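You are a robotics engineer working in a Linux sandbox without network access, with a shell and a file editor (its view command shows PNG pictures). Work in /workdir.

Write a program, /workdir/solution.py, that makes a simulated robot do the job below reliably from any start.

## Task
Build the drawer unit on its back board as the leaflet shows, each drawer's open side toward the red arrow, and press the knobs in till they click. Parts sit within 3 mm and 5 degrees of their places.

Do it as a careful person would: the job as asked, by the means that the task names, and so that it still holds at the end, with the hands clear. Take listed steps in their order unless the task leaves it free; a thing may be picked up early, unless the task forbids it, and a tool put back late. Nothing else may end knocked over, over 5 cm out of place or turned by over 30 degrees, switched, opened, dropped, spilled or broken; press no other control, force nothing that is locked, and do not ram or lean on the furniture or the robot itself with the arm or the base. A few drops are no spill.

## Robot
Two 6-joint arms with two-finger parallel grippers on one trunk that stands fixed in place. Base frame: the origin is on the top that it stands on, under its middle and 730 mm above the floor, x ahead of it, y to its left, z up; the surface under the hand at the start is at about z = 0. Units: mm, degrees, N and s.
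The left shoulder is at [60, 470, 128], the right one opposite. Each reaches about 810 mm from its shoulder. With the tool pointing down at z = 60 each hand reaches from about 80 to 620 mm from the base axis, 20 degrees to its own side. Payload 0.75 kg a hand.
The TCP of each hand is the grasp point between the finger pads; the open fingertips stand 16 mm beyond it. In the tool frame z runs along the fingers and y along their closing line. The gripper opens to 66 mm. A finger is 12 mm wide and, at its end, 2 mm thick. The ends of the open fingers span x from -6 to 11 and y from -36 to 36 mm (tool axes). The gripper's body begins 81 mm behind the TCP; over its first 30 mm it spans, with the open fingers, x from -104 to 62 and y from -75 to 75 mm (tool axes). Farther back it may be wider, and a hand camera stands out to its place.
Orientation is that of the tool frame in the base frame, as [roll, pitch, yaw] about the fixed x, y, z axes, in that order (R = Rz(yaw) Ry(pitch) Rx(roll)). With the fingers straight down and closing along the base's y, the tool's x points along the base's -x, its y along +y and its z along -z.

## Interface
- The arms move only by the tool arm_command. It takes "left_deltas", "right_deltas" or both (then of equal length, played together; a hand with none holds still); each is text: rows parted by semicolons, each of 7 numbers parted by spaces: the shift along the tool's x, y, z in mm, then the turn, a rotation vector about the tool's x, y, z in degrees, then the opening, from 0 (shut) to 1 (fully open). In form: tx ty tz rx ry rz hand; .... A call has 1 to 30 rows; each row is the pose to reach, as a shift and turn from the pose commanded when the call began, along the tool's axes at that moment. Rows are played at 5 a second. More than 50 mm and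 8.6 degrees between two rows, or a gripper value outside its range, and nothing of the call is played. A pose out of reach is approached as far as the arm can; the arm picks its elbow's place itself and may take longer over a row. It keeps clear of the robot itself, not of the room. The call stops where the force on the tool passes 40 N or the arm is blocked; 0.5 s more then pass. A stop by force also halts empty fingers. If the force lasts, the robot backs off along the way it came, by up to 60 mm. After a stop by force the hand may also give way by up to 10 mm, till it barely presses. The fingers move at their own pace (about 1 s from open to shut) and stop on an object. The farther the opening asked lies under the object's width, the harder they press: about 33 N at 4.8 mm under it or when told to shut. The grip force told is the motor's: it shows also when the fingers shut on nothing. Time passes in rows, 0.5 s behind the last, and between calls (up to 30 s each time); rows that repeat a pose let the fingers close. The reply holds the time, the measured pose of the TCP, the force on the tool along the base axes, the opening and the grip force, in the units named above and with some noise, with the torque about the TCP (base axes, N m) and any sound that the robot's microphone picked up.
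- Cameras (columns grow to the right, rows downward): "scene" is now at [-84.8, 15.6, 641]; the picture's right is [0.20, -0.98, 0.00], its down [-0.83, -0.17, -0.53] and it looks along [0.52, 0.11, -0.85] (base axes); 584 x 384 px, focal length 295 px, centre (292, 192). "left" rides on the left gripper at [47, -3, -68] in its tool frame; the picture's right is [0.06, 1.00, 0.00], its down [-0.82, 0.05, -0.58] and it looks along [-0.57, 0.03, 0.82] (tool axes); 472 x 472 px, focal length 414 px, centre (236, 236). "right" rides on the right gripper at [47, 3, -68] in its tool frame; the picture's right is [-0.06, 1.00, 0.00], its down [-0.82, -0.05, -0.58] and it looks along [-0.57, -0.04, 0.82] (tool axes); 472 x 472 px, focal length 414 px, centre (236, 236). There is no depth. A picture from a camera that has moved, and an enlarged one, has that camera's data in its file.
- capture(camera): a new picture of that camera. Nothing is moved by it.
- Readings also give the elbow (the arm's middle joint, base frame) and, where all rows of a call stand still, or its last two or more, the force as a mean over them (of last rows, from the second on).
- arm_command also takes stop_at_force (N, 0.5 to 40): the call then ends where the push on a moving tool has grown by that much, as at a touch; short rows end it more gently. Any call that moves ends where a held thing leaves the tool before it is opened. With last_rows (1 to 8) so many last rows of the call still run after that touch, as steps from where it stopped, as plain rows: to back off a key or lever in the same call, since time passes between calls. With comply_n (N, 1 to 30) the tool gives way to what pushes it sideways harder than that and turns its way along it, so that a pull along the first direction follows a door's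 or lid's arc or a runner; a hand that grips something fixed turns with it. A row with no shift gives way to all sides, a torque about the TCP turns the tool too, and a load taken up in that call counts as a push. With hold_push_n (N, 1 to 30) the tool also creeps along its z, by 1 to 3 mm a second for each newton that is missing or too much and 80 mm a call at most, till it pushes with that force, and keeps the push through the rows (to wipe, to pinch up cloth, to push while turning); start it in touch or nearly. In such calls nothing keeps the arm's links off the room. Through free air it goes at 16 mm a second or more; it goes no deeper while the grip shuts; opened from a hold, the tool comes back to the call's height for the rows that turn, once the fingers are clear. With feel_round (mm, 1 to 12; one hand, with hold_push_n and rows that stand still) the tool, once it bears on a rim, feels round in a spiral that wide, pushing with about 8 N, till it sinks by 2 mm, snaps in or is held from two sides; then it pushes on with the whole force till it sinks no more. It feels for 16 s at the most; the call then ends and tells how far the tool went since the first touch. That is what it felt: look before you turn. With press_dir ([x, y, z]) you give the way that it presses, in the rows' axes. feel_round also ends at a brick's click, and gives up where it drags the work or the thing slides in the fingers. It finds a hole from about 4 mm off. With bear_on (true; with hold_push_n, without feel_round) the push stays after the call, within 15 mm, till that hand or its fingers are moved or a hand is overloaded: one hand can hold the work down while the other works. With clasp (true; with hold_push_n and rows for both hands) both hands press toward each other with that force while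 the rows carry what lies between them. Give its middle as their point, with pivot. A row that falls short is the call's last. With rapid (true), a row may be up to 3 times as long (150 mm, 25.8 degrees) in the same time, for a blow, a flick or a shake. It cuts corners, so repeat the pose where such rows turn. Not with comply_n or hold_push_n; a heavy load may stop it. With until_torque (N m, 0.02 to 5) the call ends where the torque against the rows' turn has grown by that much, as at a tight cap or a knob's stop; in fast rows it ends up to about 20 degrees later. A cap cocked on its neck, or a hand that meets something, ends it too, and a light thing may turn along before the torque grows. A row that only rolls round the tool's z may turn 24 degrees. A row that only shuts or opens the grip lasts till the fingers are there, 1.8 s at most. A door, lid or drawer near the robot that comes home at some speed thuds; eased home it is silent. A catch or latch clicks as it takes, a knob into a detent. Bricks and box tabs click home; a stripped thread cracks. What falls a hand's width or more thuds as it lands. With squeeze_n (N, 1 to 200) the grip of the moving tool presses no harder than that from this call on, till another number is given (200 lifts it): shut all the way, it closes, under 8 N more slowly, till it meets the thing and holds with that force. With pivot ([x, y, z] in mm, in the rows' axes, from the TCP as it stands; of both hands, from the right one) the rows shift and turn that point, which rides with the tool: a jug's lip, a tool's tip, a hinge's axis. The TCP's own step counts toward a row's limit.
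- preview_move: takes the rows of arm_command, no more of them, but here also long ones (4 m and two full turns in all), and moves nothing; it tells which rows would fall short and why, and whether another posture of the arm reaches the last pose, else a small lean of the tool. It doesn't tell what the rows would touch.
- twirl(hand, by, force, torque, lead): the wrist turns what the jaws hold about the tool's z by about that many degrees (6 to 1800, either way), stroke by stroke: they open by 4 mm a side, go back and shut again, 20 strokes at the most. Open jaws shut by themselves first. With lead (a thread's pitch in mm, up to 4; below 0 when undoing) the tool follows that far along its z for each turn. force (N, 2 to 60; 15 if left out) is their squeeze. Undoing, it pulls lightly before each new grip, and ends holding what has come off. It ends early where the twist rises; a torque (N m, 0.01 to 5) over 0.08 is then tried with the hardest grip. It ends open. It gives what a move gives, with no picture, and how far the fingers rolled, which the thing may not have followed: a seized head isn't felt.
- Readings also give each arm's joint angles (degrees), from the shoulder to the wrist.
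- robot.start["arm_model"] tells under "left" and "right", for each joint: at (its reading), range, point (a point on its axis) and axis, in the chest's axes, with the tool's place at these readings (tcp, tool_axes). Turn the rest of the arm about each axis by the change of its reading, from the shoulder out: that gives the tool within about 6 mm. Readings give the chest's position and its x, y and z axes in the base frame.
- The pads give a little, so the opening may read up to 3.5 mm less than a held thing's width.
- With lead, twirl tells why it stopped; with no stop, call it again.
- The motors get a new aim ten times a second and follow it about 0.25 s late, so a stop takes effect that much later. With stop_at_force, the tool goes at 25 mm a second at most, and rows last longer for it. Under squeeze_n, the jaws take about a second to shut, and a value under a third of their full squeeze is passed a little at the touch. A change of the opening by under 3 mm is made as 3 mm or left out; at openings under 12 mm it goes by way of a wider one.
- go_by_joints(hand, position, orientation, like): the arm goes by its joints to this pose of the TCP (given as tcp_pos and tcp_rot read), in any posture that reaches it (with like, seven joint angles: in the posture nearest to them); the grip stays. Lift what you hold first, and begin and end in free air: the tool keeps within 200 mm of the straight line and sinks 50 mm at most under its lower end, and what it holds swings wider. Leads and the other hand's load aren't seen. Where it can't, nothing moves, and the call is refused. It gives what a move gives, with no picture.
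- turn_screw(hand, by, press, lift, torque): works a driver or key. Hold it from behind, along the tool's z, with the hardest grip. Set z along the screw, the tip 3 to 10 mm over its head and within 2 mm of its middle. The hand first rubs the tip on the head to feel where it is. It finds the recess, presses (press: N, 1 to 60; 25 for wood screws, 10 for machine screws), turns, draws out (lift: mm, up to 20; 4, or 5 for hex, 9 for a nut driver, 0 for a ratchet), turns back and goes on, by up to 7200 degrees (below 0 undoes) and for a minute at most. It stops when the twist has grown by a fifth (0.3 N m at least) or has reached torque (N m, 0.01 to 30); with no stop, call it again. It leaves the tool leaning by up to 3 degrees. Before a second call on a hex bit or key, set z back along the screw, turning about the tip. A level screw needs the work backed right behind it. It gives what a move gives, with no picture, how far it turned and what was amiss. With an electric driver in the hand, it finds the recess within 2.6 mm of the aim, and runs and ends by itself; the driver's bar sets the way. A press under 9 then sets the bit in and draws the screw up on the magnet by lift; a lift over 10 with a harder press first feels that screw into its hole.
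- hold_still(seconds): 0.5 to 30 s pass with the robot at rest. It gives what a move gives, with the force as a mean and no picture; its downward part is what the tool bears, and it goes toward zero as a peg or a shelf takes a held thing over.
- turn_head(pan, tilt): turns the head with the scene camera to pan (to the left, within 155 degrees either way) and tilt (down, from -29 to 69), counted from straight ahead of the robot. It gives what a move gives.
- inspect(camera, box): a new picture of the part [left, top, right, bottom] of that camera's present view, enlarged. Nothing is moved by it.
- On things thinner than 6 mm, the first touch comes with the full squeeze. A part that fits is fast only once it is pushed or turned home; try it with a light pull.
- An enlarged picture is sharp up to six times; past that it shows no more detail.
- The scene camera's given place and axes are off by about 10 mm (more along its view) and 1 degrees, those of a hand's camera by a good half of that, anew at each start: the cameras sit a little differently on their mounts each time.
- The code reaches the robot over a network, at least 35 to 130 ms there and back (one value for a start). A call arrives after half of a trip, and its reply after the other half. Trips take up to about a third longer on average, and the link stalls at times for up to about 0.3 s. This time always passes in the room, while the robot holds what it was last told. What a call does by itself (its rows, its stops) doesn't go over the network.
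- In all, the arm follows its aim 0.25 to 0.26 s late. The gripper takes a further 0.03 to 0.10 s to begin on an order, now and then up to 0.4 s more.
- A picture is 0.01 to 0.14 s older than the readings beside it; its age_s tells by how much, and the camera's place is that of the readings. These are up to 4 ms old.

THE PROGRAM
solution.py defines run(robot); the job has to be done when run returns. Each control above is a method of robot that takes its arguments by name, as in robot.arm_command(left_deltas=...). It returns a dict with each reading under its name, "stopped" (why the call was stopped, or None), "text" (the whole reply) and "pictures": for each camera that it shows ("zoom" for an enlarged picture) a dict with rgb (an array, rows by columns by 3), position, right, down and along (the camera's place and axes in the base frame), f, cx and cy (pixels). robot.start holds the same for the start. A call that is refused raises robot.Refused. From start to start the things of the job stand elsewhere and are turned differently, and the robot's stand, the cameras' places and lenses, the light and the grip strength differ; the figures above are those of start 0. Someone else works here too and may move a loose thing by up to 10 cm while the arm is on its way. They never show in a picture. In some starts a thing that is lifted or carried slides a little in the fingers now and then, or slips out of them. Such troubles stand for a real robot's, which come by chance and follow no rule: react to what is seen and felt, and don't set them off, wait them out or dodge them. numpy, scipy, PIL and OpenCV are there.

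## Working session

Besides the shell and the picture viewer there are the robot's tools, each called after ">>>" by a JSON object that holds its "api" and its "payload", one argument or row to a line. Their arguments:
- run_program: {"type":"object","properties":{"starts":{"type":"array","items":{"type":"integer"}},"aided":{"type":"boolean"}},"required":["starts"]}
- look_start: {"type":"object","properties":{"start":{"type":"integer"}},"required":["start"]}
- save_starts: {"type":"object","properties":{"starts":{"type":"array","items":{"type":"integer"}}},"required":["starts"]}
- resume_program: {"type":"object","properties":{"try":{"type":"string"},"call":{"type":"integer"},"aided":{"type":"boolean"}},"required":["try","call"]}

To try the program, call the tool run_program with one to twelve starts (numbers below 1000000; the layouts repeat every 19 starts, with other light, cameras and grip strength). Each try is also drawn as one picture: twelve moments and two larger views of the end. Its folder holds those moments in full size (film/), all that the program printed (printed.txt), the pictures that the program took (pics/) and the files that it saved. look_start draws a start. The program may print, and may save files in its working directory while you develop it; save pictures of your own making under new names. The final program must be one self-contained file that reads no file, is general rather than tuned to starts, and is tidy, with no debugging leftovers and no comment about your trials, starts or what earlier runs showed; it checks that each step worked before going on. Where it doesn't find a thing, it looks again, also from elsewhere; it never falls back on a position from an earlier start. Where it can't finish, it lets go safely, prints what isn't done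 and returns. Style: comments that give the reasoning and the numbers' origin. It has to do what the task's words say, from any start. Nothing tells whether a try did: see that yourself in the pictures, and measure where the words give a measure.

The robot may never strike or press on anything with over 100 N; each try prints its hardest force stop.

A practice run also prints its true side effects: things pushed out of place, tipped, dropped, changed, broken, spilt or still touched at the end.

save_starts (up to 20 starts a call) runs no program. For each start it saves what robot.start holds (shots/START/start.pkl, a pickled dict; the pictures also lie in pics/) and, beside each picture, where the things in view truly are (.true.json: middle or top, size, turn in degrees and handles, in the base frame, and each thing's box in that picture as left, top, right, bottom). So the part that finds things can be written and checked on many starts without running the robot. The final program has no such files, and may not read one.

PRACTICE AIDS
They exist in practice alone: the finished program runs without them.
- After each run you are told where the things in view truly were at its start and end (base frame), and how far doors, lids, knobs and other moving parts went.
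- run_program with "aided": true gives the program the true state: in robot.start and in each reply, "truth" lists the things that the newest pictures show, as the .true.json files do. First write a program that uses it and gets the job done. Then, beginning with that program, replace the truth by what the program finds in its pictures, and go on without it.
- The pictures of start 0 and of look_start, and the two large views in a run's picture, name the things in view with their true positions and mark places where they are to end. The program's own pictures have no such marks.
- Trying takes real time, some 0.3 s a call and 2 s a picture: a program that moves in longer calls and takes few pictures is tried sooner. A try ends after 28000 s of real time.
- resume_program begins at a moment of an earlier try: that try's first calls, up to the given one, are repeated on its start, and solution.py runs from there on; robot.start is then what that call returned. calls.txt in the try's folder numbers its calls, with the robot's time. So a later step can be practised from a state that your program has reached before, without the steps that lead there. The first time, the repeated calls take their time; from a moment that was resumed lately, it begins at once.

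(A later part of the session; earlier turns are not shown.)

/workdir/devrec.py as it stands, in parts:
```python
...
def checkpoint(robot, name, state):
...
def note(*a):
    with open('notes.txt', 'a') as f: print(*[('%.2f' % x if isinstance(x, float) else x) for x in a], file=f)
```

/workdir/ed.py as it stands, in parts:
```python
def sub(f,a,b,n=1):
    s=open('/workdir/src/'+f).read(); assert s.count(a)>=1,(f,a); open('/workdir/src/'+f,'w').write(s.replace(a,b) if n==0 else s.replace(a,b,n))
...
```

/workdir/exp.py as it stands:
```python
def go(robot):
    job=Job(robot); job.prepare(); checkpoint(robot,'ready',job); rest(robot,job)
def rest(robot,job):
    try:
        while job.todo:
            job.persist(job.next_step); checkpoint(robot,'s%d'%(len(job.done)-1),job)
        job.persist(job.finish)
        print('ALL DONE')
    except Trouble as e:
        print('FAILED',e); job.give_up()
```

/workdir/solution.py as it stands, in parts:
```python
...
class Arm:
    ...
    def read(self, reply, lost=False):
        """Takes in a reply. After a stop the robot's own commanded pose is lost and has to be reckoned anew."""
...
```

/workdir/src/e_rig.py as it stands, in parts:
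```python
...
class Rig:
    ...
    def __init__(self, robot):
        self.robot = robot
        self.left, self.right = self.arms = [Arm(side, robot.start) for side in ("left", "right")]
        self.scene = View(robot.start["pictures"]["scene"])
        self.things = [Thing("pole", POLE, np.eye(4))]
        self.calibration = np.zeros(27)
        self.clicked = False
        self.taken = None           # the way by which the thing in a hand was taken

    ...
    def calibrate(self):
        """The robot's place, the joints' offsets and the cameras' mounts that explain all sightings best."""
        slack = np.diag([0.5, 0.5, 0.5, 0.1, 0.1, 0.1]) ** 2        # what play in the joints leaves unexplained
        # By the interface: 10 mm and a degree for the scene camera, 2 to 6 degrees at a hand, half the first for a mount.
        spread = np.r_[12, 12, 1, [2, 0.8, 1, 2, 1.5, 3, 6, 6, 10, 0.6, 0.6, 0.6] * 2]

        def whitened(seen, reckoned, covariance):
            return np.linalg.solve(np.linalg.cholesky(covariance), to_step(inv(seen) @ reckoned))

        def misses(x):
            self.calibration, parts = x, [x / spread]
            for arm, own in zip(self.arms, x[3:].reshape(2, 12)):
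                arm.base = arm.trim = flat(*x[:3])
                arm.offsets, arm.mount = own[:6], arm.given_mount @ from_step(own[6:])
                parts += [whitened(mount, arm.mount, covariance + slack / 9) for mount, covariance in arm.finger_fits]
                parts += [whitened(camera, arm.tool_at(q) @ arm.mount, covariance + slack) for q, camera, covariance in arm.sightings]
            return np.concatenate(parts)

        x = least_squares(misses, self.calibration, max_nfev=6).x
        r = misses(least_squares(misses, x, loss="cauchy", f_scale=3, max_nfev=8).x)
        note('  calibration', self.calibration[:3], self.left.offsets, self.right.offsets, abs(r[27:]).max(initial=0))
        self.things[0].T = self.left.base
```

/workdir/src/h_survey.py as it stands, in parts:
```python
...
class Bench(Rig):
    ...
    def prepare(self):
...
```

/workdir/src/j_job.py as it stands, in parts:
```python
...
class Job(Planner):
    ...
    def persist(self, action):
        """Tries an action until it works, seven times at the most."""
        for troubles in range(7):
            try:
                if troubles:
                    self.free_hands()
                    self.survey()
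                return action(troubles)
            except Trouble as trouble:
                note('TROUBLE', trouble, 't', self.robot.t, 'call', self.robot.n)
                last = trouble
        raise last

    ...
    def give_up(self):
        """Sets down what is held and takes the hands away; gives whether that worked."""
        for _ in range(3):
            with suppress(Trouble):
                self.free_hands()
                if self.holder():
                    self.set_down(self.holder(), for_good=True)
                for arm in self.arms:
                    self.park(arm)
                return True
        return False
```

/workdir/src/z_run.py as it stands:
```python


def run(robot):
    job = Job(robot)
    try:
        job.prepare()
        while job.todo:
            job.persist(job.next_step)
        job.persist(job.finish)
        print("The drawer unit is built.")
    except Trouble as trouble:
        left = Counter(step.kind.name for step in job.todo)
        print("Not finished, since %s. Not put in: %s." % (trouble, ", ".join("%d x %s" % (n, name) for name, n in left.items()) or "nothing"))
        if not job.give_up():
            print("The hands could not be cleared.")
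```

```bash
cd /workdir; cat src/i_plan.py; ls runs | tr '\n' ' '; head -20 runs/026_start49/calls.txt | cut -c1-200; df -h /workdir | tail -1
```

```text
# ---------------------------------------------------------------- choosing the arm, the grip and the way
Way = namedtuple("Way", "cost arm thing T grip spot", defaults=[None] * 5)      # T: the thing's pose that the grip is for


# Where the wrist is, in the unit's frame, as the side boards, the cross boards and the short dividers enter.
WORK_WRISTS = np.array([[s * x, t * y, z] for x, y, z in ((SIDE_X, 0, 270), (0, CROSS_Y, 350), (DIVIDER_X, 26, 350))
                        for s in (1, -1) for t in (1, -1)])
BETWEEN_FINGERS = region([PAD[0]], np.linspace(-0.5, 0.5, 9), (TIP - 1, 0))     # y in parts of the opening


def cheapest(ways):
    return min(ways, key=lambda way: way[0])


def drawn_back(tool, by=48.0):
    return tool @ shift(z=-by)


class Planner(Bench):
    def __init__(self, robot):
        super().__init__(robot)
        self.mistrust = Counter()           # extra costs for the grips that have gone wrong

    def effort(self, arm, tools, opening, least_room=1.0):
        """How awkward the worst of some tool poses is: near the arm's limits, or near things. Infinite if one is impossible."""
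        if not all(arm.in_range(tool) for tool in tools):
            return np.inf
        worst = 0.0
        for tool in tools:
            q = arm.reach(tool)
            awkward = np.inf if q is None else arm.awkwardness(q, tool)
            room = -np.inf if awkward == np.inf else self.room(arm, q, opening)
            if room < least_room:
                return np.inf
            worst = max(worst, awkward + 4 * max(0, 5 - room))
        return worst

    def lifted(self, arm, shape, T, grip):
        """The tool pose that holds a thing over T, clear of all on the table; leant toward the arm if its reach needs it."""
        top = max(thing.corners[:, 2].max() for thing in self.things if thing.name not in ("pole", "leaflet"))
        axis = unit(np.cross(UP, arm.shoulder - T[:3, 3]))
        for tilt in range(0, 26, 5):
            leant = pose(T[:3, 3], (turn(*axis * tilt) @ T)[:3, :3])
            tool = shift(z=max(0.0, top + 26 - apply(leant, shape.corners())[:, 2].min())) @ leant @ grip
            if arm.stretch(tool) < FULL_STRETCH - 20 and (lean(tool) > 150 or arm.reach(shift(z=15) @ tool) is not None):
                break
        return tool

    def pick_effort(self, arm, kind, T, grip):
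        """The effort to take a thing up at T, or to set it down there."""
        tool = T @ grip.aim
        effort = self.effort(arm, [tool, drawn_back(tool)], grip.opening, -0.5 if grip.cock else 1)     # the boxes are generous
        if effort == np.inf:
            return effort
        middle = apply(T, kind.shape.corners()).mean(0)
        others = [thing for thing in self.things if np.linalg.norm(thing.corners.mean(0) - middle) > 3]
        if clearance(apply(tool, BETWEEN_FINGERS * [1, grip.opening, 1]), others) < 1:
            return np.inf
        return max(effort, self.effort(arm, [self.lifted(arm, kind.shape, tool @ inv(grip.T), grip.T)], grip.width))

    def put_ways(self, arm, step, grip):
        """The effort, place, leading corner and height of letting go of each way to put in a part that is held so."""
        kind, ways = step.kind, [(np.inf, None, None, None)]
        for place in step.places:
            target, end = self.unit.T @ place, (np.inf, None)
            for drop in kind.drops:
                last, cost = shift(z=drop) @ target @ grip.T, 0.7 * (drop - kind.drops[0])
                if cost < end[0]:
                    end = cheapest([end, (cost + self.effort(arm, [last, drawn_back(last)], grip.width + 8), drop)])
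            for corner in kind.corners[:1 if kind is KNOBS else 4] if end[0] < np.inf else ():
                poses = [kind.step(target, corner, *row)[0] for phase in kind.entry for row in phase]
                if all(arm.in_range(T @ grip.T) for T in poses):
                    tools = [poses[0] @ grip.T, self.lifted(arm, kind.shape, poses[0], grip.T), shift(z=kind.rim) @ target @ grip.T]
                    # The end that is farther from the fingers leads best: it gives way and so doesn't wedge.
                    cost = 2 * (np.sign(corner[0]) * grip.T[0, 3] > 15)
                    # A drawer is drawn against a divider rather than against a side board, which would lean.
                    cost += 10 * (kind is DRAWERS and abs(apply(place, corner)[0]) > 2 * DIVIDER_X)
                    ways.append((end[0] + cost + self.effort(arm, tools, grip.width), place, corner, end[1]))
        return sorted(ways, key=lambda way: way[0])

    def best_grip(self, arm, kind, T, onward, limit=np.inf, grips=None):
        """The cheapest way to take up a part at T, if any costs under the limit; onward(k) is the effort of the rest."""
        best, poses = Way(limit), kind.alike(T)
        for k, grip in enumerate(grips or kind.grips):
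            cost = grip.cost + self.mistrust[arm.side, id(grip)]
            for each in poses:
                if cost < best.cost and lean(each @ grip.aim) > 95:
                    pick = cost + self.pick_effort(arm, kind, each, grip)
                    if pick < best.cost:
                        best = cheapest([best, Way(pick + onward(k), arm, None, each, grip)])
        return best

    def strain(self, T):
        """By how many mm the left wrist, upright over the places of a unit at T, is beyond its easy range."""
        arm = self.left
        wrists = apply(inv(arm.base) @ T, WORK_WRISTS) - arm.points[1]
        inward = np.radians(WAIST_LIMIT - 5 + arm.offsets[0])
        return max(0.0, -(wrists[:, :2] @ [np.sin(inward), np.cos(inward)]).min(), np.linalg.norm(wrists, axis=1).max() - 565)

    def better_place(self):
        """The way to draw the back board to where the left arm, which alone reaches the rack, can work all over it."""
        T, others, cloud = self.unit.T, self.besides(self.unit), BACK_BOARD.cloud()
        room = min(20, clearance(apply(T, cloud), others) - 1)
        # A move that the task would not even call out of place, under 5 cm and 30 degrees, is preferred.
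        moves = sorted((self.strain(slid(T, x, y, yaw)) + 0.15 * np.hypot(x, y) + 0.3 * abs(yaw) + 30 * (np.hypot(x, y) > 45), x, y, yaw)
                       for x in range(-120, 121, 10) for y in range(-120, 121, 10) for yaw in range(-24, 25, 8))
        for cost, *move in moves:
            if cost > self.strain(T) - 12:
                return Way(np.inf)
            if all(clearance(apply(slid(T, *np.multiply(move, part)), cloud), others) > min(room, 20 * part) for part in (1, 0.75, 0.5, 0.25)):
                spot, best = slid(T, *move), Way(np.inf)
                for arm, grip in ((arm, grip) for grip in BACK_GRIPS for arm in self.arms):
                    # The board follows best where it is drawn from in front, as a cart is.
                    cost = grip.cost - 10 * unit(spot[:2, 3] - T[:2, 3]) @ unit((T @ grip.T)[:2, 3] - T[:2, 3])
                    for self.unit.T in (T, spot) if cost < best.cost else ():
                        tool = self.unit.T @ grip.T
                        cost += self.effort(arm, [tool, drawn_back(tool)], grip.opening)
                    self.unit.T = T
                    best = cheapest([best, Way(cost, arm, self.unit, T, grip, spot)])
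                if best.arm:
                    return best
        return Way(np.inf)

    def spots(self, kind, rest, thing=None):
        """Ways to set a thing down on a free part of the table, those that both arms reach best first."""
        radius = np.ptp(apply(rest, kind.shape.corners()), axis=0)[:2].max() / 2 + 14
        disc = np.array([[r * np.cos(a), r * np.sin(a), 8] for a in np.arange(12) * np.pi / 6 for r in (radius, radius / 2)])
        spots = [np.array([x, y, 0]) for x in range(110, 480, 35) for y in range(-245, 260, 35)]
        # Within 230 mm of the base, a point midway between the arms needs their waists turned in too far.
        spots.sort(key=lambda spot: max(np.linalg.norm(spot - arm.shoulder) for arm in self.arms) + max(0, 230 - spot[0]) / 3)
        others = self.besides(thing)
        return [flat(*spot[:2], yaw) @ rest for spot in spots if clearance(spot + disc, others) > 15 for yaw in range(0, 360, 30)]

    def slots(self, kind):
        """The ways to put a board back in the rack."""
        rack = self.named("rack")[0].T
        slots = [rack @ place @ shift(x) @ turn(z=yaw) for (_, board), place in zip(RACK_ORDER, RACK_PLACES) for yaw in (0, 180)
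                 for x in (0, 46 - kind.half[0], kind.half[0] - 46) if board.corners()[:, 1].max() == kind.half[1]]
        return [slot for slot in slots if clearance(apply(slot, kind.shape.cloud()), self.besides(*self.named("rack"))) > 12]

    def free_spot(self, arm, kind, grip):
        """The effort and the pose to set down a thing that is held so."""
        best, grip = (np.inf, None), grip._replace(opening=min(grip.opening, grip.width + 12), cock=0)
        if not kind.rests:
            return cheapest([best] + [(self.pick_effort(arm, kind, slot, grip), slot) for slot in self.slots(kind) if lean(grip.T) > 85])
        for cost, rest in zip([0] + [60] * len(kind.rests), kind.rests):
            for count, spot in enumerate(self.spots(kind, rest) if lean(rest @ grip.T) > 115 and cost < best[0] else ()):
                if best[0] < cost + count / 12:         # the longer the search, the less it asks
                    break
                effort = cost + self.pick_effort(arm, kind, spot, grip)
                # It is laid on its side only where a hand can stand it up next.
                if effort < best[0] and (not cost or any(self.best_grip(each, kind, spot, lambda k: 0, 70).arm for each in self.arms)):
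                    best = effort, spot
        return best

    def bare_spot(self, arm, kind, grip):
        """Where a thing that is held too far askew for its proper rests can still be lowered onto the table."""
        rests = [turn(y=tilt) @ DOWN @ inv(grip.T) for tilt in (0, 25, -25, 50, -50)]
        boxes = [apply(rest, kind.shape.corners()) for rest in rests]
        for rest, box in sorted(zip(rests, boxes), key=lambda each: np.ptp(each[1][:, 2])):
            for spot in self.spots(kind, shift(*-box.mean(0)[:2], -box[:, 2].min()) @ rest)[:300]:
                if self.pick_effort(arm, kind, spot, grip) < 25:
                    return spot
        return None

    def way_out(self, knob):
        """The way to slide a knob that no grip fits 25 mm into the open; the jaws shut round it whichever way it lies."""
        head, best = apply(knob.T, [0, 0, 18]), Way(np.inf)
        self.things.remove(knob)
        out = max((apply(turn(z=yaw), [25, 0, 0]) for yaw in range(0, 360, 15)),
                  key=lambda out: min(clearance(head + [part * out], self.things, 60) + 20 * (1 - part) for part in (0.5, 1)))
        for yaw, tilt, aside in product(range(0, 360, 15), (0, 15, -15, 30, -30), (0, 3, -3)):
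            frame = flat(*head[:2], yaw, head[2] - 5)
            across = apply(inv(frame) @ knob.T, KNOB.samples[:, :3])[:, 1]
            tool = frame @ shift(aside, (across.min() + across.max()) / 2) @ turn(y=tilt) @ DOWN @ shift(*-PAD)
            # Taken square to its axis or along it, it is least likely to turn or to spring out.
            cost = 0.1 * abs(tilt) + abs(aside) + 20 * abs(np.prod(knob.T[:2, 2] @ frame[:2, :2]))
            grip = Grip(cost, inv(knob.T) @ tool, np.ptp(across), np.ptp(across) + 9)
            for arm in self.arms if cost < best.cost else ():
                effort = self.effort(arm, [tool, drawn_back(tool), shift(*out) @ tool], grip.opening, least_room=0)
                best = cheapest([best, Way(cost + effort, arm, knob, knob.T, grip, shift(*out) @ knob.T)])
        self.things.append(knob)
        return best

    def rescue(self, kind, thing):
        """The way to set a fallen thing on a free spot, which may be where it lies now."""
        @lru_cache(maxsize=None)
        def spot(arm, k):
            self.things.remove(thing)
            found = self.free_spot(arm, kind, kind.rescues[k])
            self.things.append(thing)
            return found

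        way = cheapest([self.best_grip(arm, kind, thing.T, lambda k: spot(arm, k)[0], grips=kind.rescues) for arm in self.arms])
        if way.arm:
            k = [grip is way.grip for grip in kind.rescues].index(True)
            way = way._replace(cost=way.cost + 100, thing=thing, spot=spot(way.arm, k)[1])
        return way

    def plan(self, step, things):
        """The cheapest way to bring one of the things to a step's place. With a spot, it is first set down there."""
        kind = step.kind

        @lru_cache(maxsize=None)
        def put(arm, k):
            return self.put_ways(arm, step, kind.grips[k])[0][0]

        def straight(T, limit):
            best = Way(limit)
            for arm in self.arms:
                best = cheapest([best, self.best_grip(arm, kind, T, lambda k: put(arm, k), best.cost)])
            return best

        # A fallen drawer's way round is sure only once it stands again.
        best, fallen = Way(np.inf), [thing for thing in things if thing.fallen]
        things = [thing for thing in things if not (thing.fallen and kind is DRAWERS)]
        for thing in things:
            best = cheapest([best, straight(thing.T, best.cost)._replace(thing=thing)])
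        # Setting a thing down on the way is worth it only where the straight way is very awkward.
        detour = 35
        if kind in (DRAWERS, KNOBS) and best.cost > detour:
            firsts = [self.best_grip(arm, kind, thing.T, lambda k: 0)._replace(thing=thing) for thing in things for arm in self.arms]
            for first in sorted(firsts, key=lambda way: way.cost):
                for count, spot in enumerate(self.spots(kind, kind.rests[0], first.thing) if detour + first.cost < best.cost else ()):
                    if best.cost < detour + first.cost + count / 12:        # the longer the search, the less it asks
                        break
                    later = straight(spot, best.cost - detour - first.cost)
                    if later.arm:
                        way = self.best_grip(first.arm, kind, first.thing.T, lambda k: detour + later.cost
                                             + self.pick_effort(first.arm, kind, spot, kind.grips[k]), best.cost)
                        best = cheapest([best, way._replace(thing=first.thing, spot=spot)])
                if best.spot is not None:
                    break
        return best if best.arm else cheapest([best] + [self.rescue(kind, thing) for thing in fallen])

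    def choose(self):
        """The way to do one of the steps of the kind that is due; that step becomes the first on the list."""
        kind, best, chosen = self.todo[0].kind, Way(np.inf), 0
        for k, step in enumerate(self.todo):
            if step.kind is kind and best.cost > 70:
                way = self.plan(step, [thing for thing in self.named(kind.name) if thing.colour == step.colour])
                if way.cost < best.cost:
                    best, chosen = way, k
        self.todo.insert(0, self.todo.pop(chosen))
        return best
002_start0 003_start0 004_start0 005_start0 006_start0 007_start1 008_start0 008_start3 008_start8 009_start0 009_start3 010_start0 011_start0 012_start0 012_start1 012_start10 012_start12 012_start14 012_start16 012_start2 012_start4 012_start6 012_start7 013_start7 014_start0 014_start12 014_start15 014_start2 015_start0 015_start12 015_start15 015_start2 016_start0 016_start12 016_start15 016_start2 017_start0 017_start12 017_start15 017_start2 018_start0 019_start14 019_start15 019_start2 019_start5 020_start20 020_start22 020_start24 020_start26 020_start33 020_start37 021_start20 021_start22 021_start24 021_start26 021_start33 021_start37 022_start0 022_start14 022_start15 022_start2 022_start26 022_start33 022_start37 022_start5 023_start20 023_start26 023_start33 023_start42 023_start44 023_start46 023_start47 023_start48 024_start1 024_start3 024_start33 024_start4 024_start44 024_start6 025_start0 025_start12 025_start2 025_start5 026_start38 026_start40 026_start49 026_start50 026_start51 026_start53 026_start54 026_start55 1 1.2 s turn_head
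2 5.3 s arm_command
3 8.5 s arm_command
4 8.7 s capture
5 9.6 s inspect
6 10.4 s inspect
7 10.9 s inspect
8 11.2 s inspect
9 11.4 s inspect
10 13.2 s inspect
11 13.5 s inspect
12 13.9 s inspect
13 14.2 s inspect
14 14.6 s inspect
15 14.9 s inspect
16 18.6 s arm_command
17 18.8 s capture
18 23.6 s arm_command
19 23.8 s capture
20 30.9 s arm_command
/dev/vda        252G  8.1G   74G  10% /
```

```bash
cd /workdir; cat > strip.py <<'EOF'
import ast,sys,glob
src=''.join(open(f).read() for f in sorted(glob.glob('/workdir/src/[a-z]_*.py')))
drop=set()
for n in ast.walk(ast.parse(src)):
    if isinstance(n,ast.Expr) and isinstance(n.value,ast.Call) and getattr(n.value.func,'id',None)=='note':
        drop|=set(range(n.lineno,n.end_lineno+1))
out=''.join(l for i,l in enumerate(src.splitlines(True),1) if i not in drop)
assert 'note(' not in out
open(sys.argv[1],'w').write(out)
EOF
cat > build.sh <<'EOF'
#!/bin/bash
# build.sh [exp.py]: with an argument, a development build
cd /workdir
if [ -n "$1" ]; then cat src/[a-y]_*.py devrec.py "$1" > solution.py; else python3 strip.py solution.py; fi
python3 -m py_compile solution.py && wc -l solution.py
EOF
./build.sh; python3 -m pyflakes solution.py 2>&1 | head; cat ed.py; python3 -c "import numpy; print(numpy.__version__, issubclass(numpy.linalg.LinAlgError, ValueError))"
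```

```text
2549 solution.py
python3.13: No module named pyflakes
def sub(f,a,b,n=1):
    s=open('/workdir/src/'+f).read(); assert s.count(a)>=1,(f,a); open('/workdir/src/'+f,'w').write(s.replace(a,b) if n==0 else s.replace(a,b,n))
def between(f,a,b,new):
    """Replaces from a up to (not including) b."""
    s=open('/workdir/src/'+f).read(); i=s.index(a); j=s.index(b,i) if b else len(s); open('/workdir/src/'+f,'w').write(s[:i]+new+s[j:])
2.3.5 True
```

```bash
cd /workdir; python3 - <<'EOF'
from ed import *
sub('e_rig.py',"""        self.robot = robot
""","""        self.robot = robot
        self.mishaps = Trouble, robot.Refused, ValueError       # the last from a fit that has no edges to go on
""")
sub('j_job.py',"""            except Trouble as trouble:
                note('TROUBLE', trouble, 't', self.robot.t, 'call', self.robot.n)""","""            except self.mishaps as trouble:
                note('TROUBLE', trouble, 't', self.robot.t, 'call', self.robot.n, '' if isinstance(trouble, Trouble) else traceback.format_exc())""")
sub('j_job.py',"with suppress(Trouble):","with suppress(*self.mishaps):")
sub('z_run.py',"except Trouble as trouble:","except job.mishaps as trouble:")
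sub('e_rig.py',"""        r = misses(least_squares(misses, x, loss="cauchy", f_scale=3, max_nfev=8).x)
        note('  calibration', self.calibration[:3], self.left.offsets, self.right.offsets, abs(r[27:]).max(initial=0))""",
"""        misses(least_squares(misses, x, loss="cauchy", f_scale=3, max_nfev=8).x)
        note('  calibration', self.calibration[:3], self.left.offsets, self.right.offsets, abs(misses(self.calibration)[27:]).max(initial=0))""")
EOF
cat > /workdir/exp.py <<'EOF'
def go(robot):
    job=Job(robot); job.prepare(); checkpoint(robot,'ready',job); rest(robot,job)
def rest(robot,job):
    job.mishaps = Trouble, robot.Refused, ValueError
    try:
        while job.todo:
            job.persist(job.next_step); checkpoint(robot,'s%d'%(len(job.done)-1),job)
        job.persist(job.finish)
        print('ALL DONE')
    except job.mishaps as e:
        print('FAILED',e); job.give_up()
EOF
grep -n "Refused" dv.py | head -3; ./build.sh exp.py; rm -rf tmp/src_r27; cp -r src tmp/src_r27
```

```text
24:    class Refused(Exception): pass
2643 solution.py
```

>>> {"api": "run_program", "payload": {
  "starts": [73,74,69,59,60,62,56,66]
}}

```text
start 73: the program ran to its end; ended at 1560 s after 721 calls; force stops 0; side effects: none; picture: runs/027_start73/film.png
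truly, at the start (base frame, mm): grooved back board middle [311.0, 40.0, 9.0], turned -87.0 degrees; short divider middle [207.0, 285.0, 46.0], turned -90.0 degrees; short divider middle [248.0, 285.0, 46.0], turned -90.0 degrees; long divider middle [289.0, 285.0, 46.0], turned -90.0 degrees; cross board middle [330.0, 285.0, 50.0], turned -90.0 degrees; cross board middle [371.0, 285.0, 50.0], turned -90.0 degrees; side board middle [412.0, 285.0, 50.0], turned -90.0 degrees; side board middle [453.0, 285.0, 50.0], turned -90.0 degrees; pale drawer middle [136.0, -147.0, 44.0], turned -117.0 degrees; dark drawer middle [240.0, -246.0, 44.0], turned -89.0 degrees; pale drawer middle [321.0, -264.0, 44.0], turned -79.0 degrees; dark drawer middle [327.0, -134.0, 44.0], turned -65.0 degrees; pale drawer middle [446.0, -140.0, 44.0], turned -90.0 degrees; dark drawer middle [521.0, -228.0, 44.0], turned 180.0 degrees; brass knob middle [210.0, -315.0, 23.0], turned 90.0 degrees; brass knob middle [169.0, -365.0, 9.0], turned 123.0 degrees
truly, at the end (base frame, mm): grooved back board middle [280.0, 52.0, 9.0], turned -93.0 degrees; short divider middle [266.0, 20.0, 56.0], turned 177.0 degrees; short divider middle [269.0, 85.0, 56.0], turned -3.0 degrees; long divider middle [267.0, 53.0, 56.0], turned -93.0 degrees; cross board middle [324.0, 50.0, 52.0], turned 87.0 degrees; cross board middle [210.0, 55.0, 52.0], turned -93.0 degrees; side board middle [272.0, 152.0, 52.0], turned 177.0 degrees; side board middle [262.0, -47.0, 52.0], turned -3.0 degrees; pale drawer middle [237.0, -10.0, 62.0], turned -93.0 degrees; dark drawer middle [239.0, 53.0, 62.0], turned -93.0 degrees; pale drawer middle [243.0, 117.0, 62.0], turned -93.0 degrees; dark drawer middle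 [291.0, -12.0, 62.0], turned -93.0 degrees; pale drawer middle [295.0, 52.0, 62.0], turned -93.0 degrees; dark drawer middle [298.0, 116.0, 62.0], turned -93.0 degrees; brass knob middle [293.0, 116.0, 112.0], turned 25.0 degrees; brass knob middle [232.0, -10.0, 112.0], turned -38.0 degrees
ALL DONE
real 2767 sim 1557 calls 721

start 74: the program ran to its end; ended at 1915 s after 886 calls; force stops 0; side effects: none; picture: runs/027_start74/film.png
truly, at the start (base frame, mm): grooved back board middle [345.0, 156.0, 9.0], turned -90.0 degrees; short divider middle [207.0, 385.0, 46.0], turned -90.0 degrees; short divider middle [248.0, 385.0, 46.0], turned -90.0 degrees; long divider middle [289.0, 385.0, 46.0], turned -90.0 degrees; cross board middle [330.0, 385.0, 50.0], turned -90.0 degrees; cross board middle [371.0, 385.0, 50.0], turned -90.0 degrees; side board middle [412.0, 385.0, 50.0], turned -90.0 degrees; side board middle [453.0, 385.0, 50.0], turned -90.0 degrees; pale drawer middle [142.0, -3.0, 44.0], turned -58.0 degrees; dark drawer middle [153.0, -123.0, 44.0], turned -68.0 degrees; pale drawer middle [284.0, -143.0, 44.0], turned -104.0 degrees; dark drawer middle [303.0, -49.0, 44.0], turned -69.0 degrees; pale drawer middle [412.0, -60.0, 44.0], turned -103.0 degrees; dark drawer middle [473.0, -143.0, 44.0], turned -91.0 degrees; brass knob middle [210.0, -215.0, 23.0], turned 90.0 degrees; brass knob middle [148.0, -289.0, 9.0], turned -173.0 degrees
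truly, at the end (base frame, mm): grooved back board middle [342.0, 158.0, 9.0], turned -90.0 degrees; short divider middle [330.0, 190.0, 56.0], turned 0.0 degrees; short divider middle [330.0, 126.0, 56.0], turned 0.0 degrees; cross board middle [272.0, 158.0, 52.0], turned -90.0 degrees; side board middle [329.0, 257.0, 52.0], turned -180.0 degrees; side board middle [330.0, 59.0, 52.0], turned 0.0 degrees; pale drawer middle [303.0, 93.0, 62.0], turned -90.0 degrees; dark drawer middle [302.0, 157.0, 62.0], turned -90.0 degrees; pale drawer middle [302.0, 222.0, 62.0], turned -90.0 degrees; dark drawer middle [356.0, 222.0, 62.0], turned -89.0 degrees; pale drawer middle [357.0, 159.0, 62.0], turned -89.0 degrees; dark drawer middle [356.0, 93.0, 62.0], turned -90.0 degrees; brass knob middle [351.0, 222.0, 112.0], turned 63.0 degrees; brass knob middle [351.0, 93.0, 112.0], turned -91.0 degrees; brass knob middle [295.0, -469.0, 8.0], turned 117.0 degrees; brass knob middle [297.0, 157.0, 112.0], turned -76.0 degrees
FAILED no knob is to be seen
real 3144 sim 1914 calls 886

start 69: the program ran to its end; ended at 1898 s after 965 calls; force stops 0; side effects: none; picture: runs/027_start69/film.png
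truly, at the start (base frame, mm): grooved back board middle [270.0, 236.0, 9.0], turned 149.0 degrees; short divider middle [207.0, 485.0, 46.0], turned -90.0 degrees; short divider middle [248.0, 485.0, 46.0], turned -90.0 degrees; long divider middle [289.0, 485.0, 46.0], turned -90.0 degrees; cross board middle [330.0, 485.0, 50.0], turned -90.0 degrees; cross board middle [371.0, 485.0, 50.0], turned -90.0 degrees; side board middle [412.0, 485.0, 50.0], turned -90.0 degrees; side board middle [453.0, 485.0, 50.0], turned -90.0 degrees; pale drawer middle [30.0, 166.0, 44.0], turned -55.0 degrees; dark drawer middle [151.0, -21.0, 44.0], turned -79.0 degrees; pale drawer middle [304.0, -44.0, 44.0], turned -82.0 degrees; dark drawer middle [274.0, 39.0, 44.0], turned -85.0 degrees; pale drawer middle [389.0, 32.0, 44.0], turned -93.0 degrees; dark drawer middle [399.0, -59.0, 44.0], turned -93.0 degrees; brass knob middle [210.0, -115.0, 23.0], turned 90.0 degrees; brass knob middle [198.0, -206.0, 9.0], turned 109.0 degrees
truly, at the end (base frame, mm): grooved back board middle [300.0, 206.0, 9.0], turned 149.0 degrees; short divider middle [336.0, 200.0, 56.0], turned -121.0 degrees; short divider middle [280.0, 233.0, 56.0], turned -121.0 degrees; cross board middle [278.0, 167.0, 52.0], turned -31.0 degrees; cross board middle [336.0, 265.0, 52.0], turned 150.0 degrees; side board middle [393.0, 166.0, 52.0], turned 59.0 degrees; side board middle [222.0, 267.0, 52.0], turned -120.0 degrees; pale drawer middle [267.0, 272.0, 62.0], turned 149.0 degrees; dark drawer middle [322.0, 239.0, 62.0], turned 149.0 degrees; pale drawer middle [377.0, 207.0, 62.0], turned 149.0 degrees; dark drawer middle [349.0, 161.0, 62.0], turned 149.0 degrees; pale drawer middle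 [294.0, 193.0, 62.0], turned 150.0 degrees; dark drawer middle [238.0, 226.0, 62.0], turned 150.0 degrees; brass knob middle [352.0, 165.0, 112.0], turned -158.0 degrees; brass knob middle [325.0, 244.0, 112.0], turned -171.0 degrees; brass knob middle [297.0, 198.0, 112.0], turned -85.0 degrees
ALL DONE
real 3107 sim 1897 calls 965

start 59: the program ran to its end; ended at 1522 s after 778 calls; force stops 0; side effects: none; picture: runs/027_start59/film.png
truly, at the start (base frame, mm): grooved back board middle [252.0, 99.0, 9.0], turned -87.0 degrees; short divider middle [207.0, 335.0, 46.0], turned -90.0 degrees; short divider middle [248.0, 335.0, 46.0], turned -90.0 degrees; long divider middle [289.0, 335.0, 46.0], turned -90.0 degrees; cross board middle [330.0, 335.0, 50.0], turned -90.0 degrees; cross board middle [371.0, 335.0, 50.0], turned -90.0 degrees; side board middle [412.0, 335.0, 50.0], turned -90.0 degrees; side board middle [453.0, 335.0, 50.0], turned -90.0 degrees; pale drawer middle [121.0, -76.0, 44.0], turned 32.0 degrees; dark drawer middle [212.0, -161.0, 44.0], turned -76.0 degrees; pale drawer middle [335.0, -203.0, 44.0], turned -83.0 degrees; dark drawer middle [318.0, -109.0, 44.0], turned -90.0 degrees; pale drawer middle [420.0, 6.0, 44.0], turned -89.0 degrees; dark drawer middle [420.0, -92.0, 44.0], turned -115.0 degrees; brass knob middle [210.0, -265.0, 23.0], turned 90.0 degrees; brass knob middle [207.0, -336.0, 9.0], turned -4.0 degrees
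truly, at the end (base frame, mm): grooved back board middle [251.0, 104.0, 9.0], turned -86.0 degrees; short divider middle [237.0, 137.0, 56.0], turned 4.0 degrees; short divider middle [241.0, 73.0, 56.0], turned 4.0 degrees; long divider middle [239.0, 104.0, 56.0], turned -86.0 degrees; cross board middle [296.0, 108.0, 52.0], turned 94.0 degrees; cross board middle [182.0, 101.0, 52.0], turned -86.0 degrees; side board middle [233.0, 203.0, 52.0], turned -176.0 degrees; side board middle [245.0, 5.0, 52.0], turned 4.0 degrees; pale drawer middle [217.0, 40.0, 62.0], turned -86.0 degrees; dark drawer middle [270.0, 42.0, 62.0], turned -86.0 degrees; pale drawer middle [208.0, 167.0, 62.0], turned -86.0 degrees; dark drawer middle [262.0, 170.0, 62.0], turned -86.0 degrees; pale drawer middle [266.0, 107.0, 62.0], turned -86.0 degrees; dark drawer middle [212.0, 104.0, 62.0], turned -86.0 degrees; brass knob middle [257.0, 170.0, 112.0], turned -86.0 degrees; brass knob middle [207.0, 103.0, 112.0], turned -118.0 degrees
ALL DONE
real 2625 sim 1519 calls 778

start 60: the program ran to its end; ended at 1271 s after 664 calls; force stops 0; side effects: none; picture: runs/027_start60/film.png
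truly, at the start (base frame, mm): grooved back board middle [317.0, 131.0, 9.0], turned -76.0 degrees; short divider middle [207.0, 385.0, 46.0], turned -90.0 degrees; short divider middle [248.0, 385.0, 46.0], turned -90.0 degrees; long divider middle [289.0, 385.0, 46.0], turned -90.0 degrees; cross board middle [330.0, 385.0, 50.0], turned -90.0 degrees; cross board middle [371.0, 385.0, 50.0], turned -90.0 degrees; side board middle [412.0, 385.0, 50.0], turned -90.0 degrees; side board middle [453.0, 385.0, 50.0], turned -90.0 degrees; pale drawer middle [111.0, 35.0, 44.0], turned -71.0 degrees; dark drawer middle [98.0, -83.0, 44.0], turned 20.0 degrees; pale drawer middle [232.0, -109.0, 44.0], turned -104.0 degrees; dark drawer middle [332.0, -86.0, 44.0], turned -108.0 degrees; pale drawer middle [420.0, -55.0, 44.0], turned -96.0 degrees; dark drawer middle [420.0, -152.0, 44.0], turned -98.0 degrees; brass knob middle [210.0, -215.0, 23.0], turned 90.0 degrees; brass knob middle [161.0, -257.0, 9.0], turned -119.0 degrees
truly, at the end (base frame, mm): grooved back board middle [316.0, 135.0, 9.0], turned -74.0 degrees; short divider middle [295.0, 163.0, 56.0], turned 16.0 degrees; short divider middle [312.0, 102.0, 56.0], turned 16.0 degrees; long divider middle [304.0, 133.0, 56.0], turned -74.0 degrees; cross board middle [248.0, 117.0, 52.0], turned -74.0 degrees; side board middle [276.0, 227.0, 52.0], turned -164.0 degrees; side board middle [331.0, 37.0, 52.0], turned 16.0 degrees; pale drawer middle [294.0, 63.0, 62.0], turned -74.0 degrees; dark drawer middle [347.0, 78.0, 62.0], turned -74.0 degrees; pale drawer middle [329.0, 140.0, 62.0], turned -74.0 degrees; dark drawer middle [423.0, -19.0, 30.0], turned -68.0 degrees; pale drawer middle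 [260.0, 186.0, 62.0], turned -74.0 degrees; dark drawer middle [312.0, 202.0, 62.0], turned -74.0 degrees; brass knob middle [210.0, -215.0, 23.0], turned 90.0 degrees; brass knob middle [161.0, -257.0, 9.0], turned -119.0 degrees; brass knob middle [252.0, -259.0, 9.0], turned 134.0 degrees
FAILED no drawer is within reach
real 2200 sim 1270 calls 664

start 62: the program ran to its end; ended at 1570 s after 783 calls; force stops 0; side effects: none; picture: runs/027_start62/film.png
truly, at the start (base frame, mm): grooved back board middle [207.0, 114.0, 9.0], turned -1.0 degrees; short divider middle [207.0, 385.0, 46.0], turned -90.0 degrees; short divider middle [248.0, 385.0, 46.0], turned -90.0 degrees; long divider middle [289.0, 385.0, 46.0], turned -90.0 degrees; cross board middle [330.0, 385.0, 50.0], turned -90.0 degrees; cross board middle [371.0, 385.0, 50.0], turned -90.0 degrees; side board middle [412.0, 385.0, 50.0], turned -90.0 degrees; side board middle [453.0, 385.0, 50.0], turned -90.0 degrees; pale drawer middle [229.0, -49.0, 44.0], turned -85.0 degrees; dark drawer middle [125.0, -79.0, 44.0], turned -62.0 degrees; pale drawer middle [291.0, -165.0, 44.0], turned -106.0 degrees; dark drawer middle [380.0, 28.0, 44.0], turned -75.0 degrees; pale drawer middle [480.0, -43.0, 44.0], turned -119.0 degrees; dark drawer middle [361.0, -62.0, 44.0], turned 4.0 degrees; brass knob middle [210.0, -215.0, 23.0], turned 90.0 degrees; brass knob middle [273.0, -297.0, 9.0], turned 46.0 degrees
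truly, at the end (base frame, mm): grooved back board middle [239.0, 151.0, 9.0], turned -23.0 degrees; short divider middle [204.0, 153.0, 56.0], turned 67.0 degrees; short divider middle [264.0, 128.0, 56.0], turned 67.0 degrees; long divider middle [234.0, 141.0, 56.0], turned -23.0 degrees; cross board middle [256.0, 193.0, 52.0], turned 157.0 degrees; cross board middle [212.0, 88.0, 52.0], turned -23.0 degrees; side board middle [325.0, 101.0, 52.0], turned 67.0 degrees; side board middle [143.0, 179.0, 52.0], turned -113.0 degrees; pale drawer middle [244.0, 166.0, 62.0], turned -23.0 degrees; dark drawer middle [224.0, 116.0, 62.0], turned -23.0 degrees; pale drawer middle [164.0, 140.0, 62.0], turned -23.0 degrees; dark drawer middle [186.0, 191.0, 62.0], turned -23.0 degrees; pale drawer middle [283.0, 90.0, 62.0], turned -23.0 degrees; dark drawer middle [304.0, 140.0, 62.0], turned -23.0 degrees; brass knob middle [302.0, 136.0, 112.0], turned 42.0 degrees; brass knob middle [281.0, 85.0, 112.0], turned -95.0 degrees
ALL DONE
real 2906 sim 1569 calls 783

start 56: the program ran to its end; ended at 1676 s after 765 calls; force stops 0; side effects: none; picture: runs/027_start56/film.png
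truly, at the start (base frame, mm): grooved back board middle [190.0, 159.0, 9.0], turned -168.0 degrees; short divider middle [207.0, 385.0, 46.0], turned -90.0 degrees; short divider middle [248.0, 385.0, 46.0], turned -90.0 degrees; long divider middle [289.0, 385.0, 46.0], turned -90.0 degrees; cross board middle [330.0, 385.0, 50.0], turned -90.0 degrees; cross board middle [371.0, 385.0, 50.0], turned -90.0 degrees; side board middle [412.0, 385.0, 50.0], turned -90.0 degrees; side board middle [453.0, 385.0, 50.0], turned -90.0 degrees; pale drawer middle [204.0, -25.0, 44.0], turned -94.0 degrees; dark drawer middle [203.0, -130.0, 44.0], turned -83.0 degrees; pale drawer middle [325.0, -151.0, 44.0], turned -65.0 degrees; dark drawer middle [372.0, 39.0, 44.0], turned -90.0 degrees; pale drawer middle [342.0, -56.0, 44.0], turned -78.0 degrees; dark drawer middle [450.0, -97.0, 44.0], turned -100.0 degrees; brass knob middle [173.0, -246.0, 9.0], turned -96.0 degrees; brass knob middle [250.0, -300.0, 9.0], turned 39.0 degrees
truly, at the end (base frame, mm): grooved back board middle [224.0, 176.0, 9.0], turned 171.0 degrees; short divider middle [258.0, 183.0, 56.0], turned -99.0 degrees; short divider middle [195.0, 193.0, 56.0], turned -99.0 degrees; long divider middle [226.0, 188.0, 56.0], turned 171.0 degrees; cross board middle [217.0, 131.0, 52.0], turned -9.0 degrees; cross board middle [236.0, 244.0, 52.0], turned 171.0 degrees; side board middle [128.0, 203.0, 52.0], turned -99.0 degrees; side board middle [324.0, 173.0, 52.0], turned 81.0 degrees; pale drawer middle [222.0, 161.0, 62.0], turned 171.0 degrees; dark drawer middle [158.0, 170.0, 62.0], turned 171.0 degrees; pale drawer middle [168.0, 223.0, 62.0], turned 171.0 degrees; dark drawer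 middle [285.0, 152.0, 62.0], turned 172.0 degrees; pale drawer middle [294.0, 205.0, 62.0], turned 171.0 degrees; dark drawer middle [230.0, 214.0, 62.0], turned 171.0 degrees; brass knob middle [231.0, 219.0, 112.0], turned 35.0 degrees; brass knob middle [168.0, 228.0, 112.0], turned -12.0 degrees
ALL DONE
real 2930 sim 1675 calls 765

start 66: the program ran to its end; ended at 1366 s after 660 calls; force stops 0; side effects: none; picture: runs/027_start66/film.png
truly, at the start (base frame, mm): grooved back board middle [273.0, 118.0, 9.0], turned -174.0 degrees; short divider middle [207.0, 385.0, 46.0], turned -90.0 degrees; short divider middle [248.0, 385.0, 46.0], turned -90.0 degrees; long divider middle [289.0, 385.0, 46.0], turned -90.0 degrees; cross board middle [330.0, 385.0, 50.0], turned -90.0 degrees; cross board middle [371.0, 385.0, 50.0], turned -90.0 degrees; side board middle [412.0, 385.0, 50.0], turned -90.0 degrees; side board middle [453.0, 385.0, 50.0], turned -90.0 degrees; pale drawer middle [239.0, -60.0, 44.0], turned -90.0 degrees; dark drawer middle [169.0, -149.0, 44.0], turned -71.0 degrees; pale drawer middle [264.0, -169.0, 44.0], turned -95.0 degrees; dark drawer middle [317.0, -82.0, 44.0], turned -65.0 degrees; pale drawer middle [401.0, -60.0, 44.0], turned 97.0 degrees; dark drawer middle [418.0, -151.0, 44.0], turned -92.0 degrees; brass knob middle [210.0, -215.0, 23.0], turned 90.0 degrees; brass knob middle [230.0, -298.0, 9.0], turned 16.0 degrees
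truly, at the end (base frame, mm): grooved back board middle [274.0, 117.0, 9.0], turned -173.0 degrees; short divider middle [304.0, 133.0, 56.0], turned -83.0 degrees; short divider middle [240.0, 125.0, 56.0], turned -83.0 degrees; long divider middle [272.0, 129.0, 56.0], turned -173.0 degrees; cross board middle [279.0, 72.0, 52.0], turned 7.0 degrees; cross board middle [266.0, 186.0, 52.0], turned -173.0 degrees; side board middle [370.0, 140.0, 52.0], turned 97.0 degrees; side board middle [174.0, 118.0, 52.0], turned -83.0 degrees; pale drawer middle [275.0, 103.0, 62.0], turned -173.0 degrees; dark drawer middle [211.0, 95.0, 62.0], turned -173.0 degrees; pale drawer middle [206.0, 149.0, 62.0], turned -173.0 degrees; dark drawer middle [339.0, 110.0, 62.0], turned -173.0 degrees; pale drawer middle [333.0, 164.0, 62.0], turned -173.0 degrees; dark drawer middle [270.0, 156.0, 62.0], turned -173.0 degrees; brass knob middle [210.0, 100.0, 112.0], turned 9.0 degrees; brass knob middle [205.0, 154.0, 112.0], turned -53.0 degrees
ALL DONE
real 2422 sim 1365 calls 660
```

```bash
cd /workdir; cat dg.py; python3 dg.py 027 2>&1 | cut -c1-220 | head -120
```

```text
import sys,re,glob
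# dg.py run [starts]: one-line-per-step digest
for f in sorted(glob.glob('runs/%03d_start*/notes.txt'%int(sys.argv[1]))):
    s=f.split('start')[1].split('/')[0]
    if len(sys.argv)>2 and s not in sys.argv[2:]: continue
    out='== '+s; last=None; rep=0
    for l in open(f):
        if l.startswith('plan'):
            m=re.match(r"plan (\w+).*? (inf|[\d.]+) (None|\('(\w).*?\]\), (\d+), ([\d.]+), (False|array))",l)
            out+=' | %s%s'%({'side':'S','cross':'C','long':'L','short':'Sh','drawer':'D','knob':'K'}[m.group(1)], ':none' if m.group(3)=='None' else '(%s%s%s)'%(m.group(4),m.group(5) if m.group(5)!='0' else '','>' if m.group(7)=='array' else ''))
        elif l.startswith('DROP'): out+=' DROP'
        elif l.startswith('found'): out+=' found(%s)'%l.split()[-2][:3]
        elif l.startswith('insert'): out+=' i'
        elif l.startswith('  FAULT'): out+='F%s%s'%(l.split()[1],'+' if float(l.split()[2])>0 else '-')
        elif l.startswith('  played'): out+='.'
        elif l.startswith('  pressed'): out+='p' if 'False' in l else 'P'
        elif l.startswith('straighten'): out+=' STR'+re.sub(r'\s+',' ',l[10:]).rstrip()
        elif l.startswith('draw ') and 'inf' not in l: out+=' draw'
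        elif l.startswith('TROUBLE'):
            t=re.sub(r' t [\d.]+ call \d+','',l[8:].strip())[:75]
            out+=' !!' if t==last else '\n   T[%s @%s]'%(t,l.split()[-1]); last=t
        elif l.startswith('checkpoint'): last=None
        elif l.startswith(('Traceback','ValueError','TypeError','IndexError','AttributeError','KeyError')): out+=' '+l.strip()[:80]*(not l.startswith('Traceback'))
    print(out)
== 56 draw | S(l) i. | S(l) i. | C(l) i...... | C(l) i...... | L(l) i........ | Sh(l) i..... | Sh(l) i.... | D(l20) i.. | D(l20) i.. | D(l40) i.. | D(l20) i.. | D(r30>)
   T[a drawer isn't where it was @434] found(0.1) | D(l30) i.. | D(l40) i.. | K(r50) i.P | K(r50) i.P | K(r50) i.P | K(r>) | K(l45) i.P | K(r1>) | K(l45) i.P | K(r20>)
   T[the fingers didn't close on the knob @672] | K(r20>) !! | K(r20>) | K(l45) i.F0+ i.P
== 59 | S(l) i. | S(l) i. | C(l) i...... | C(l10) i...... | L(l) i...... | Sh(l) i.F0+ i..F1+ i..... | Sh(l10) i.F0+ i..... | D(l20) i.. | D(l20)
   T[a drawer isn't where it was @369] found(0.0) | D(l30) i.. | D(r40) i.F0+ i.. | D(r50) i.. | D(r40) i.. | D(r30) i.. | K(r45) i.P | K(r45) i.P | K(r15) i.P | K(r16>) | K(l45) i.P | K(r20>) | K(r45) i.P | K:none draw 
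== 60 | S(l) i.F0+ i. | S(l) i. | C(l) i...... | C(l) i.F0+ i...... | L(l) i...... | Sh(l) i... i.... | Sh(l) i........ | D(l30)
   T[the left arm stopped: stopped in row 6 (left hand): the held thing left the @385] found(76.) | D(r10>) | D(l20) i.. | D(l20) i.. | D(r40) i.. | D(l30) i.. | D(r60)
   T[a drawer isn't where it was @520] found(0.2) | D(r60) i.F0+ i.F0+ i.. | D(r14>)
   T[the fingers didn't close on the drawer @605] found(88.) | D(r2>) !! found(88.) | D(r2>) !! found(88.) | D(r2>) !! | D(r1>) !! found(88.) | D:none
   T[no drawer is within reach @662] | D:none !!
== 62 draw | S(l) i. | S(l10) i. | C(l) i...... | C(l) i...... | L(l) i...... | Sh(l) i.... | Sh(l) i.... | D(l10) i.. | D(l20)
   T[the left arm stopped: stopped in row 3 (left hand): the held thing left the @353] found(0.0) | D(l20) i.. | D(l30) i.. | D(r>) | D(l10) i.. | D(l40) i.. | D(r20>) | D(l10) i.. | K(r50) i.F0+ i.P | K(r50) i.P | K(r45
   T[the fingers didn't close on the knob @712] | K(r>) !! | K(r20>) | K(r45) i.P
== 66 | S(l) i. | S(l) i. | C(l) i...... | C(l) i....... | L(l) i...... | Sh(l) i.... | Sh(l) i.... | D(l20) i.. | D(l10) i.. | D(r>) | D(l10) i.. | D(l30) i.. | D(r10>) | D(l10) i.. | D(l40) i.. | K(r50) i.P | K(r45) i.
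== 69 | S(l) i. | S(l) i. | C(l) i...... | C(l) i...... | L(l) i...... | Sh(l) i....... i....... i....... i..F1+ i..... | Sh(l10) i.... | D(l10) i.. | D(l10) i.. | D(l20) i.. | D(l10) i.. | D(l20) i.. | D(l40) i.. | K(l4
   T[the left arm stopped: stopped in row 3 (left hand): the held thing left the @803] | K(l45) i.F0+ i.P | K(r20>)
   T[the fingers didn't close on the knob @870] | K(r20>) !! | K(r20>) !! | K(r20>) | K(l45) i.F0+ i.P
== 73 draw | S(l) i. | S(l) i. | C(l) i...... | C(l10) i...... | L(l) i...... | Sh(l) i.... | Sh(l) i..F1+ i.F0+ i.... | D(r40) i.. | D(r30) i.. | D(r20) i.. | D(r40) i.. | D(r20) i.. | D(r10) i.. | K(r40) i.P | K(r45) i
== 74 | S(l) i. | S(l) i. | C(l) i...... | C(l) i.F0+ i...... | L(l) i...... | Sh(l) i.... | Sh(l) i.... | D(l10) i.. | D(l40) i.. | D(r60)
   T[a drawer isn't where it was @359] found(0.1) | D(r60) !! found(0.2) | D(r60) !! found(0.2) | D(r60) !! found(0.2) | D(r60) i.F0+ i.. | D(l30) i.. | D(r50) i.. | D(r50) i.. | K(l50) i.P | K(r50) i.P | K(r39) i.P | K(
   T[the fingers didn't close on the knob @744] | K(r20>) !! | K(r20>)
   T[the knob isn't in the hand as it should be @774] | K:none
   T[no knob is to be seen @799] | K:none !! | K:none !! | K:none !!
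```

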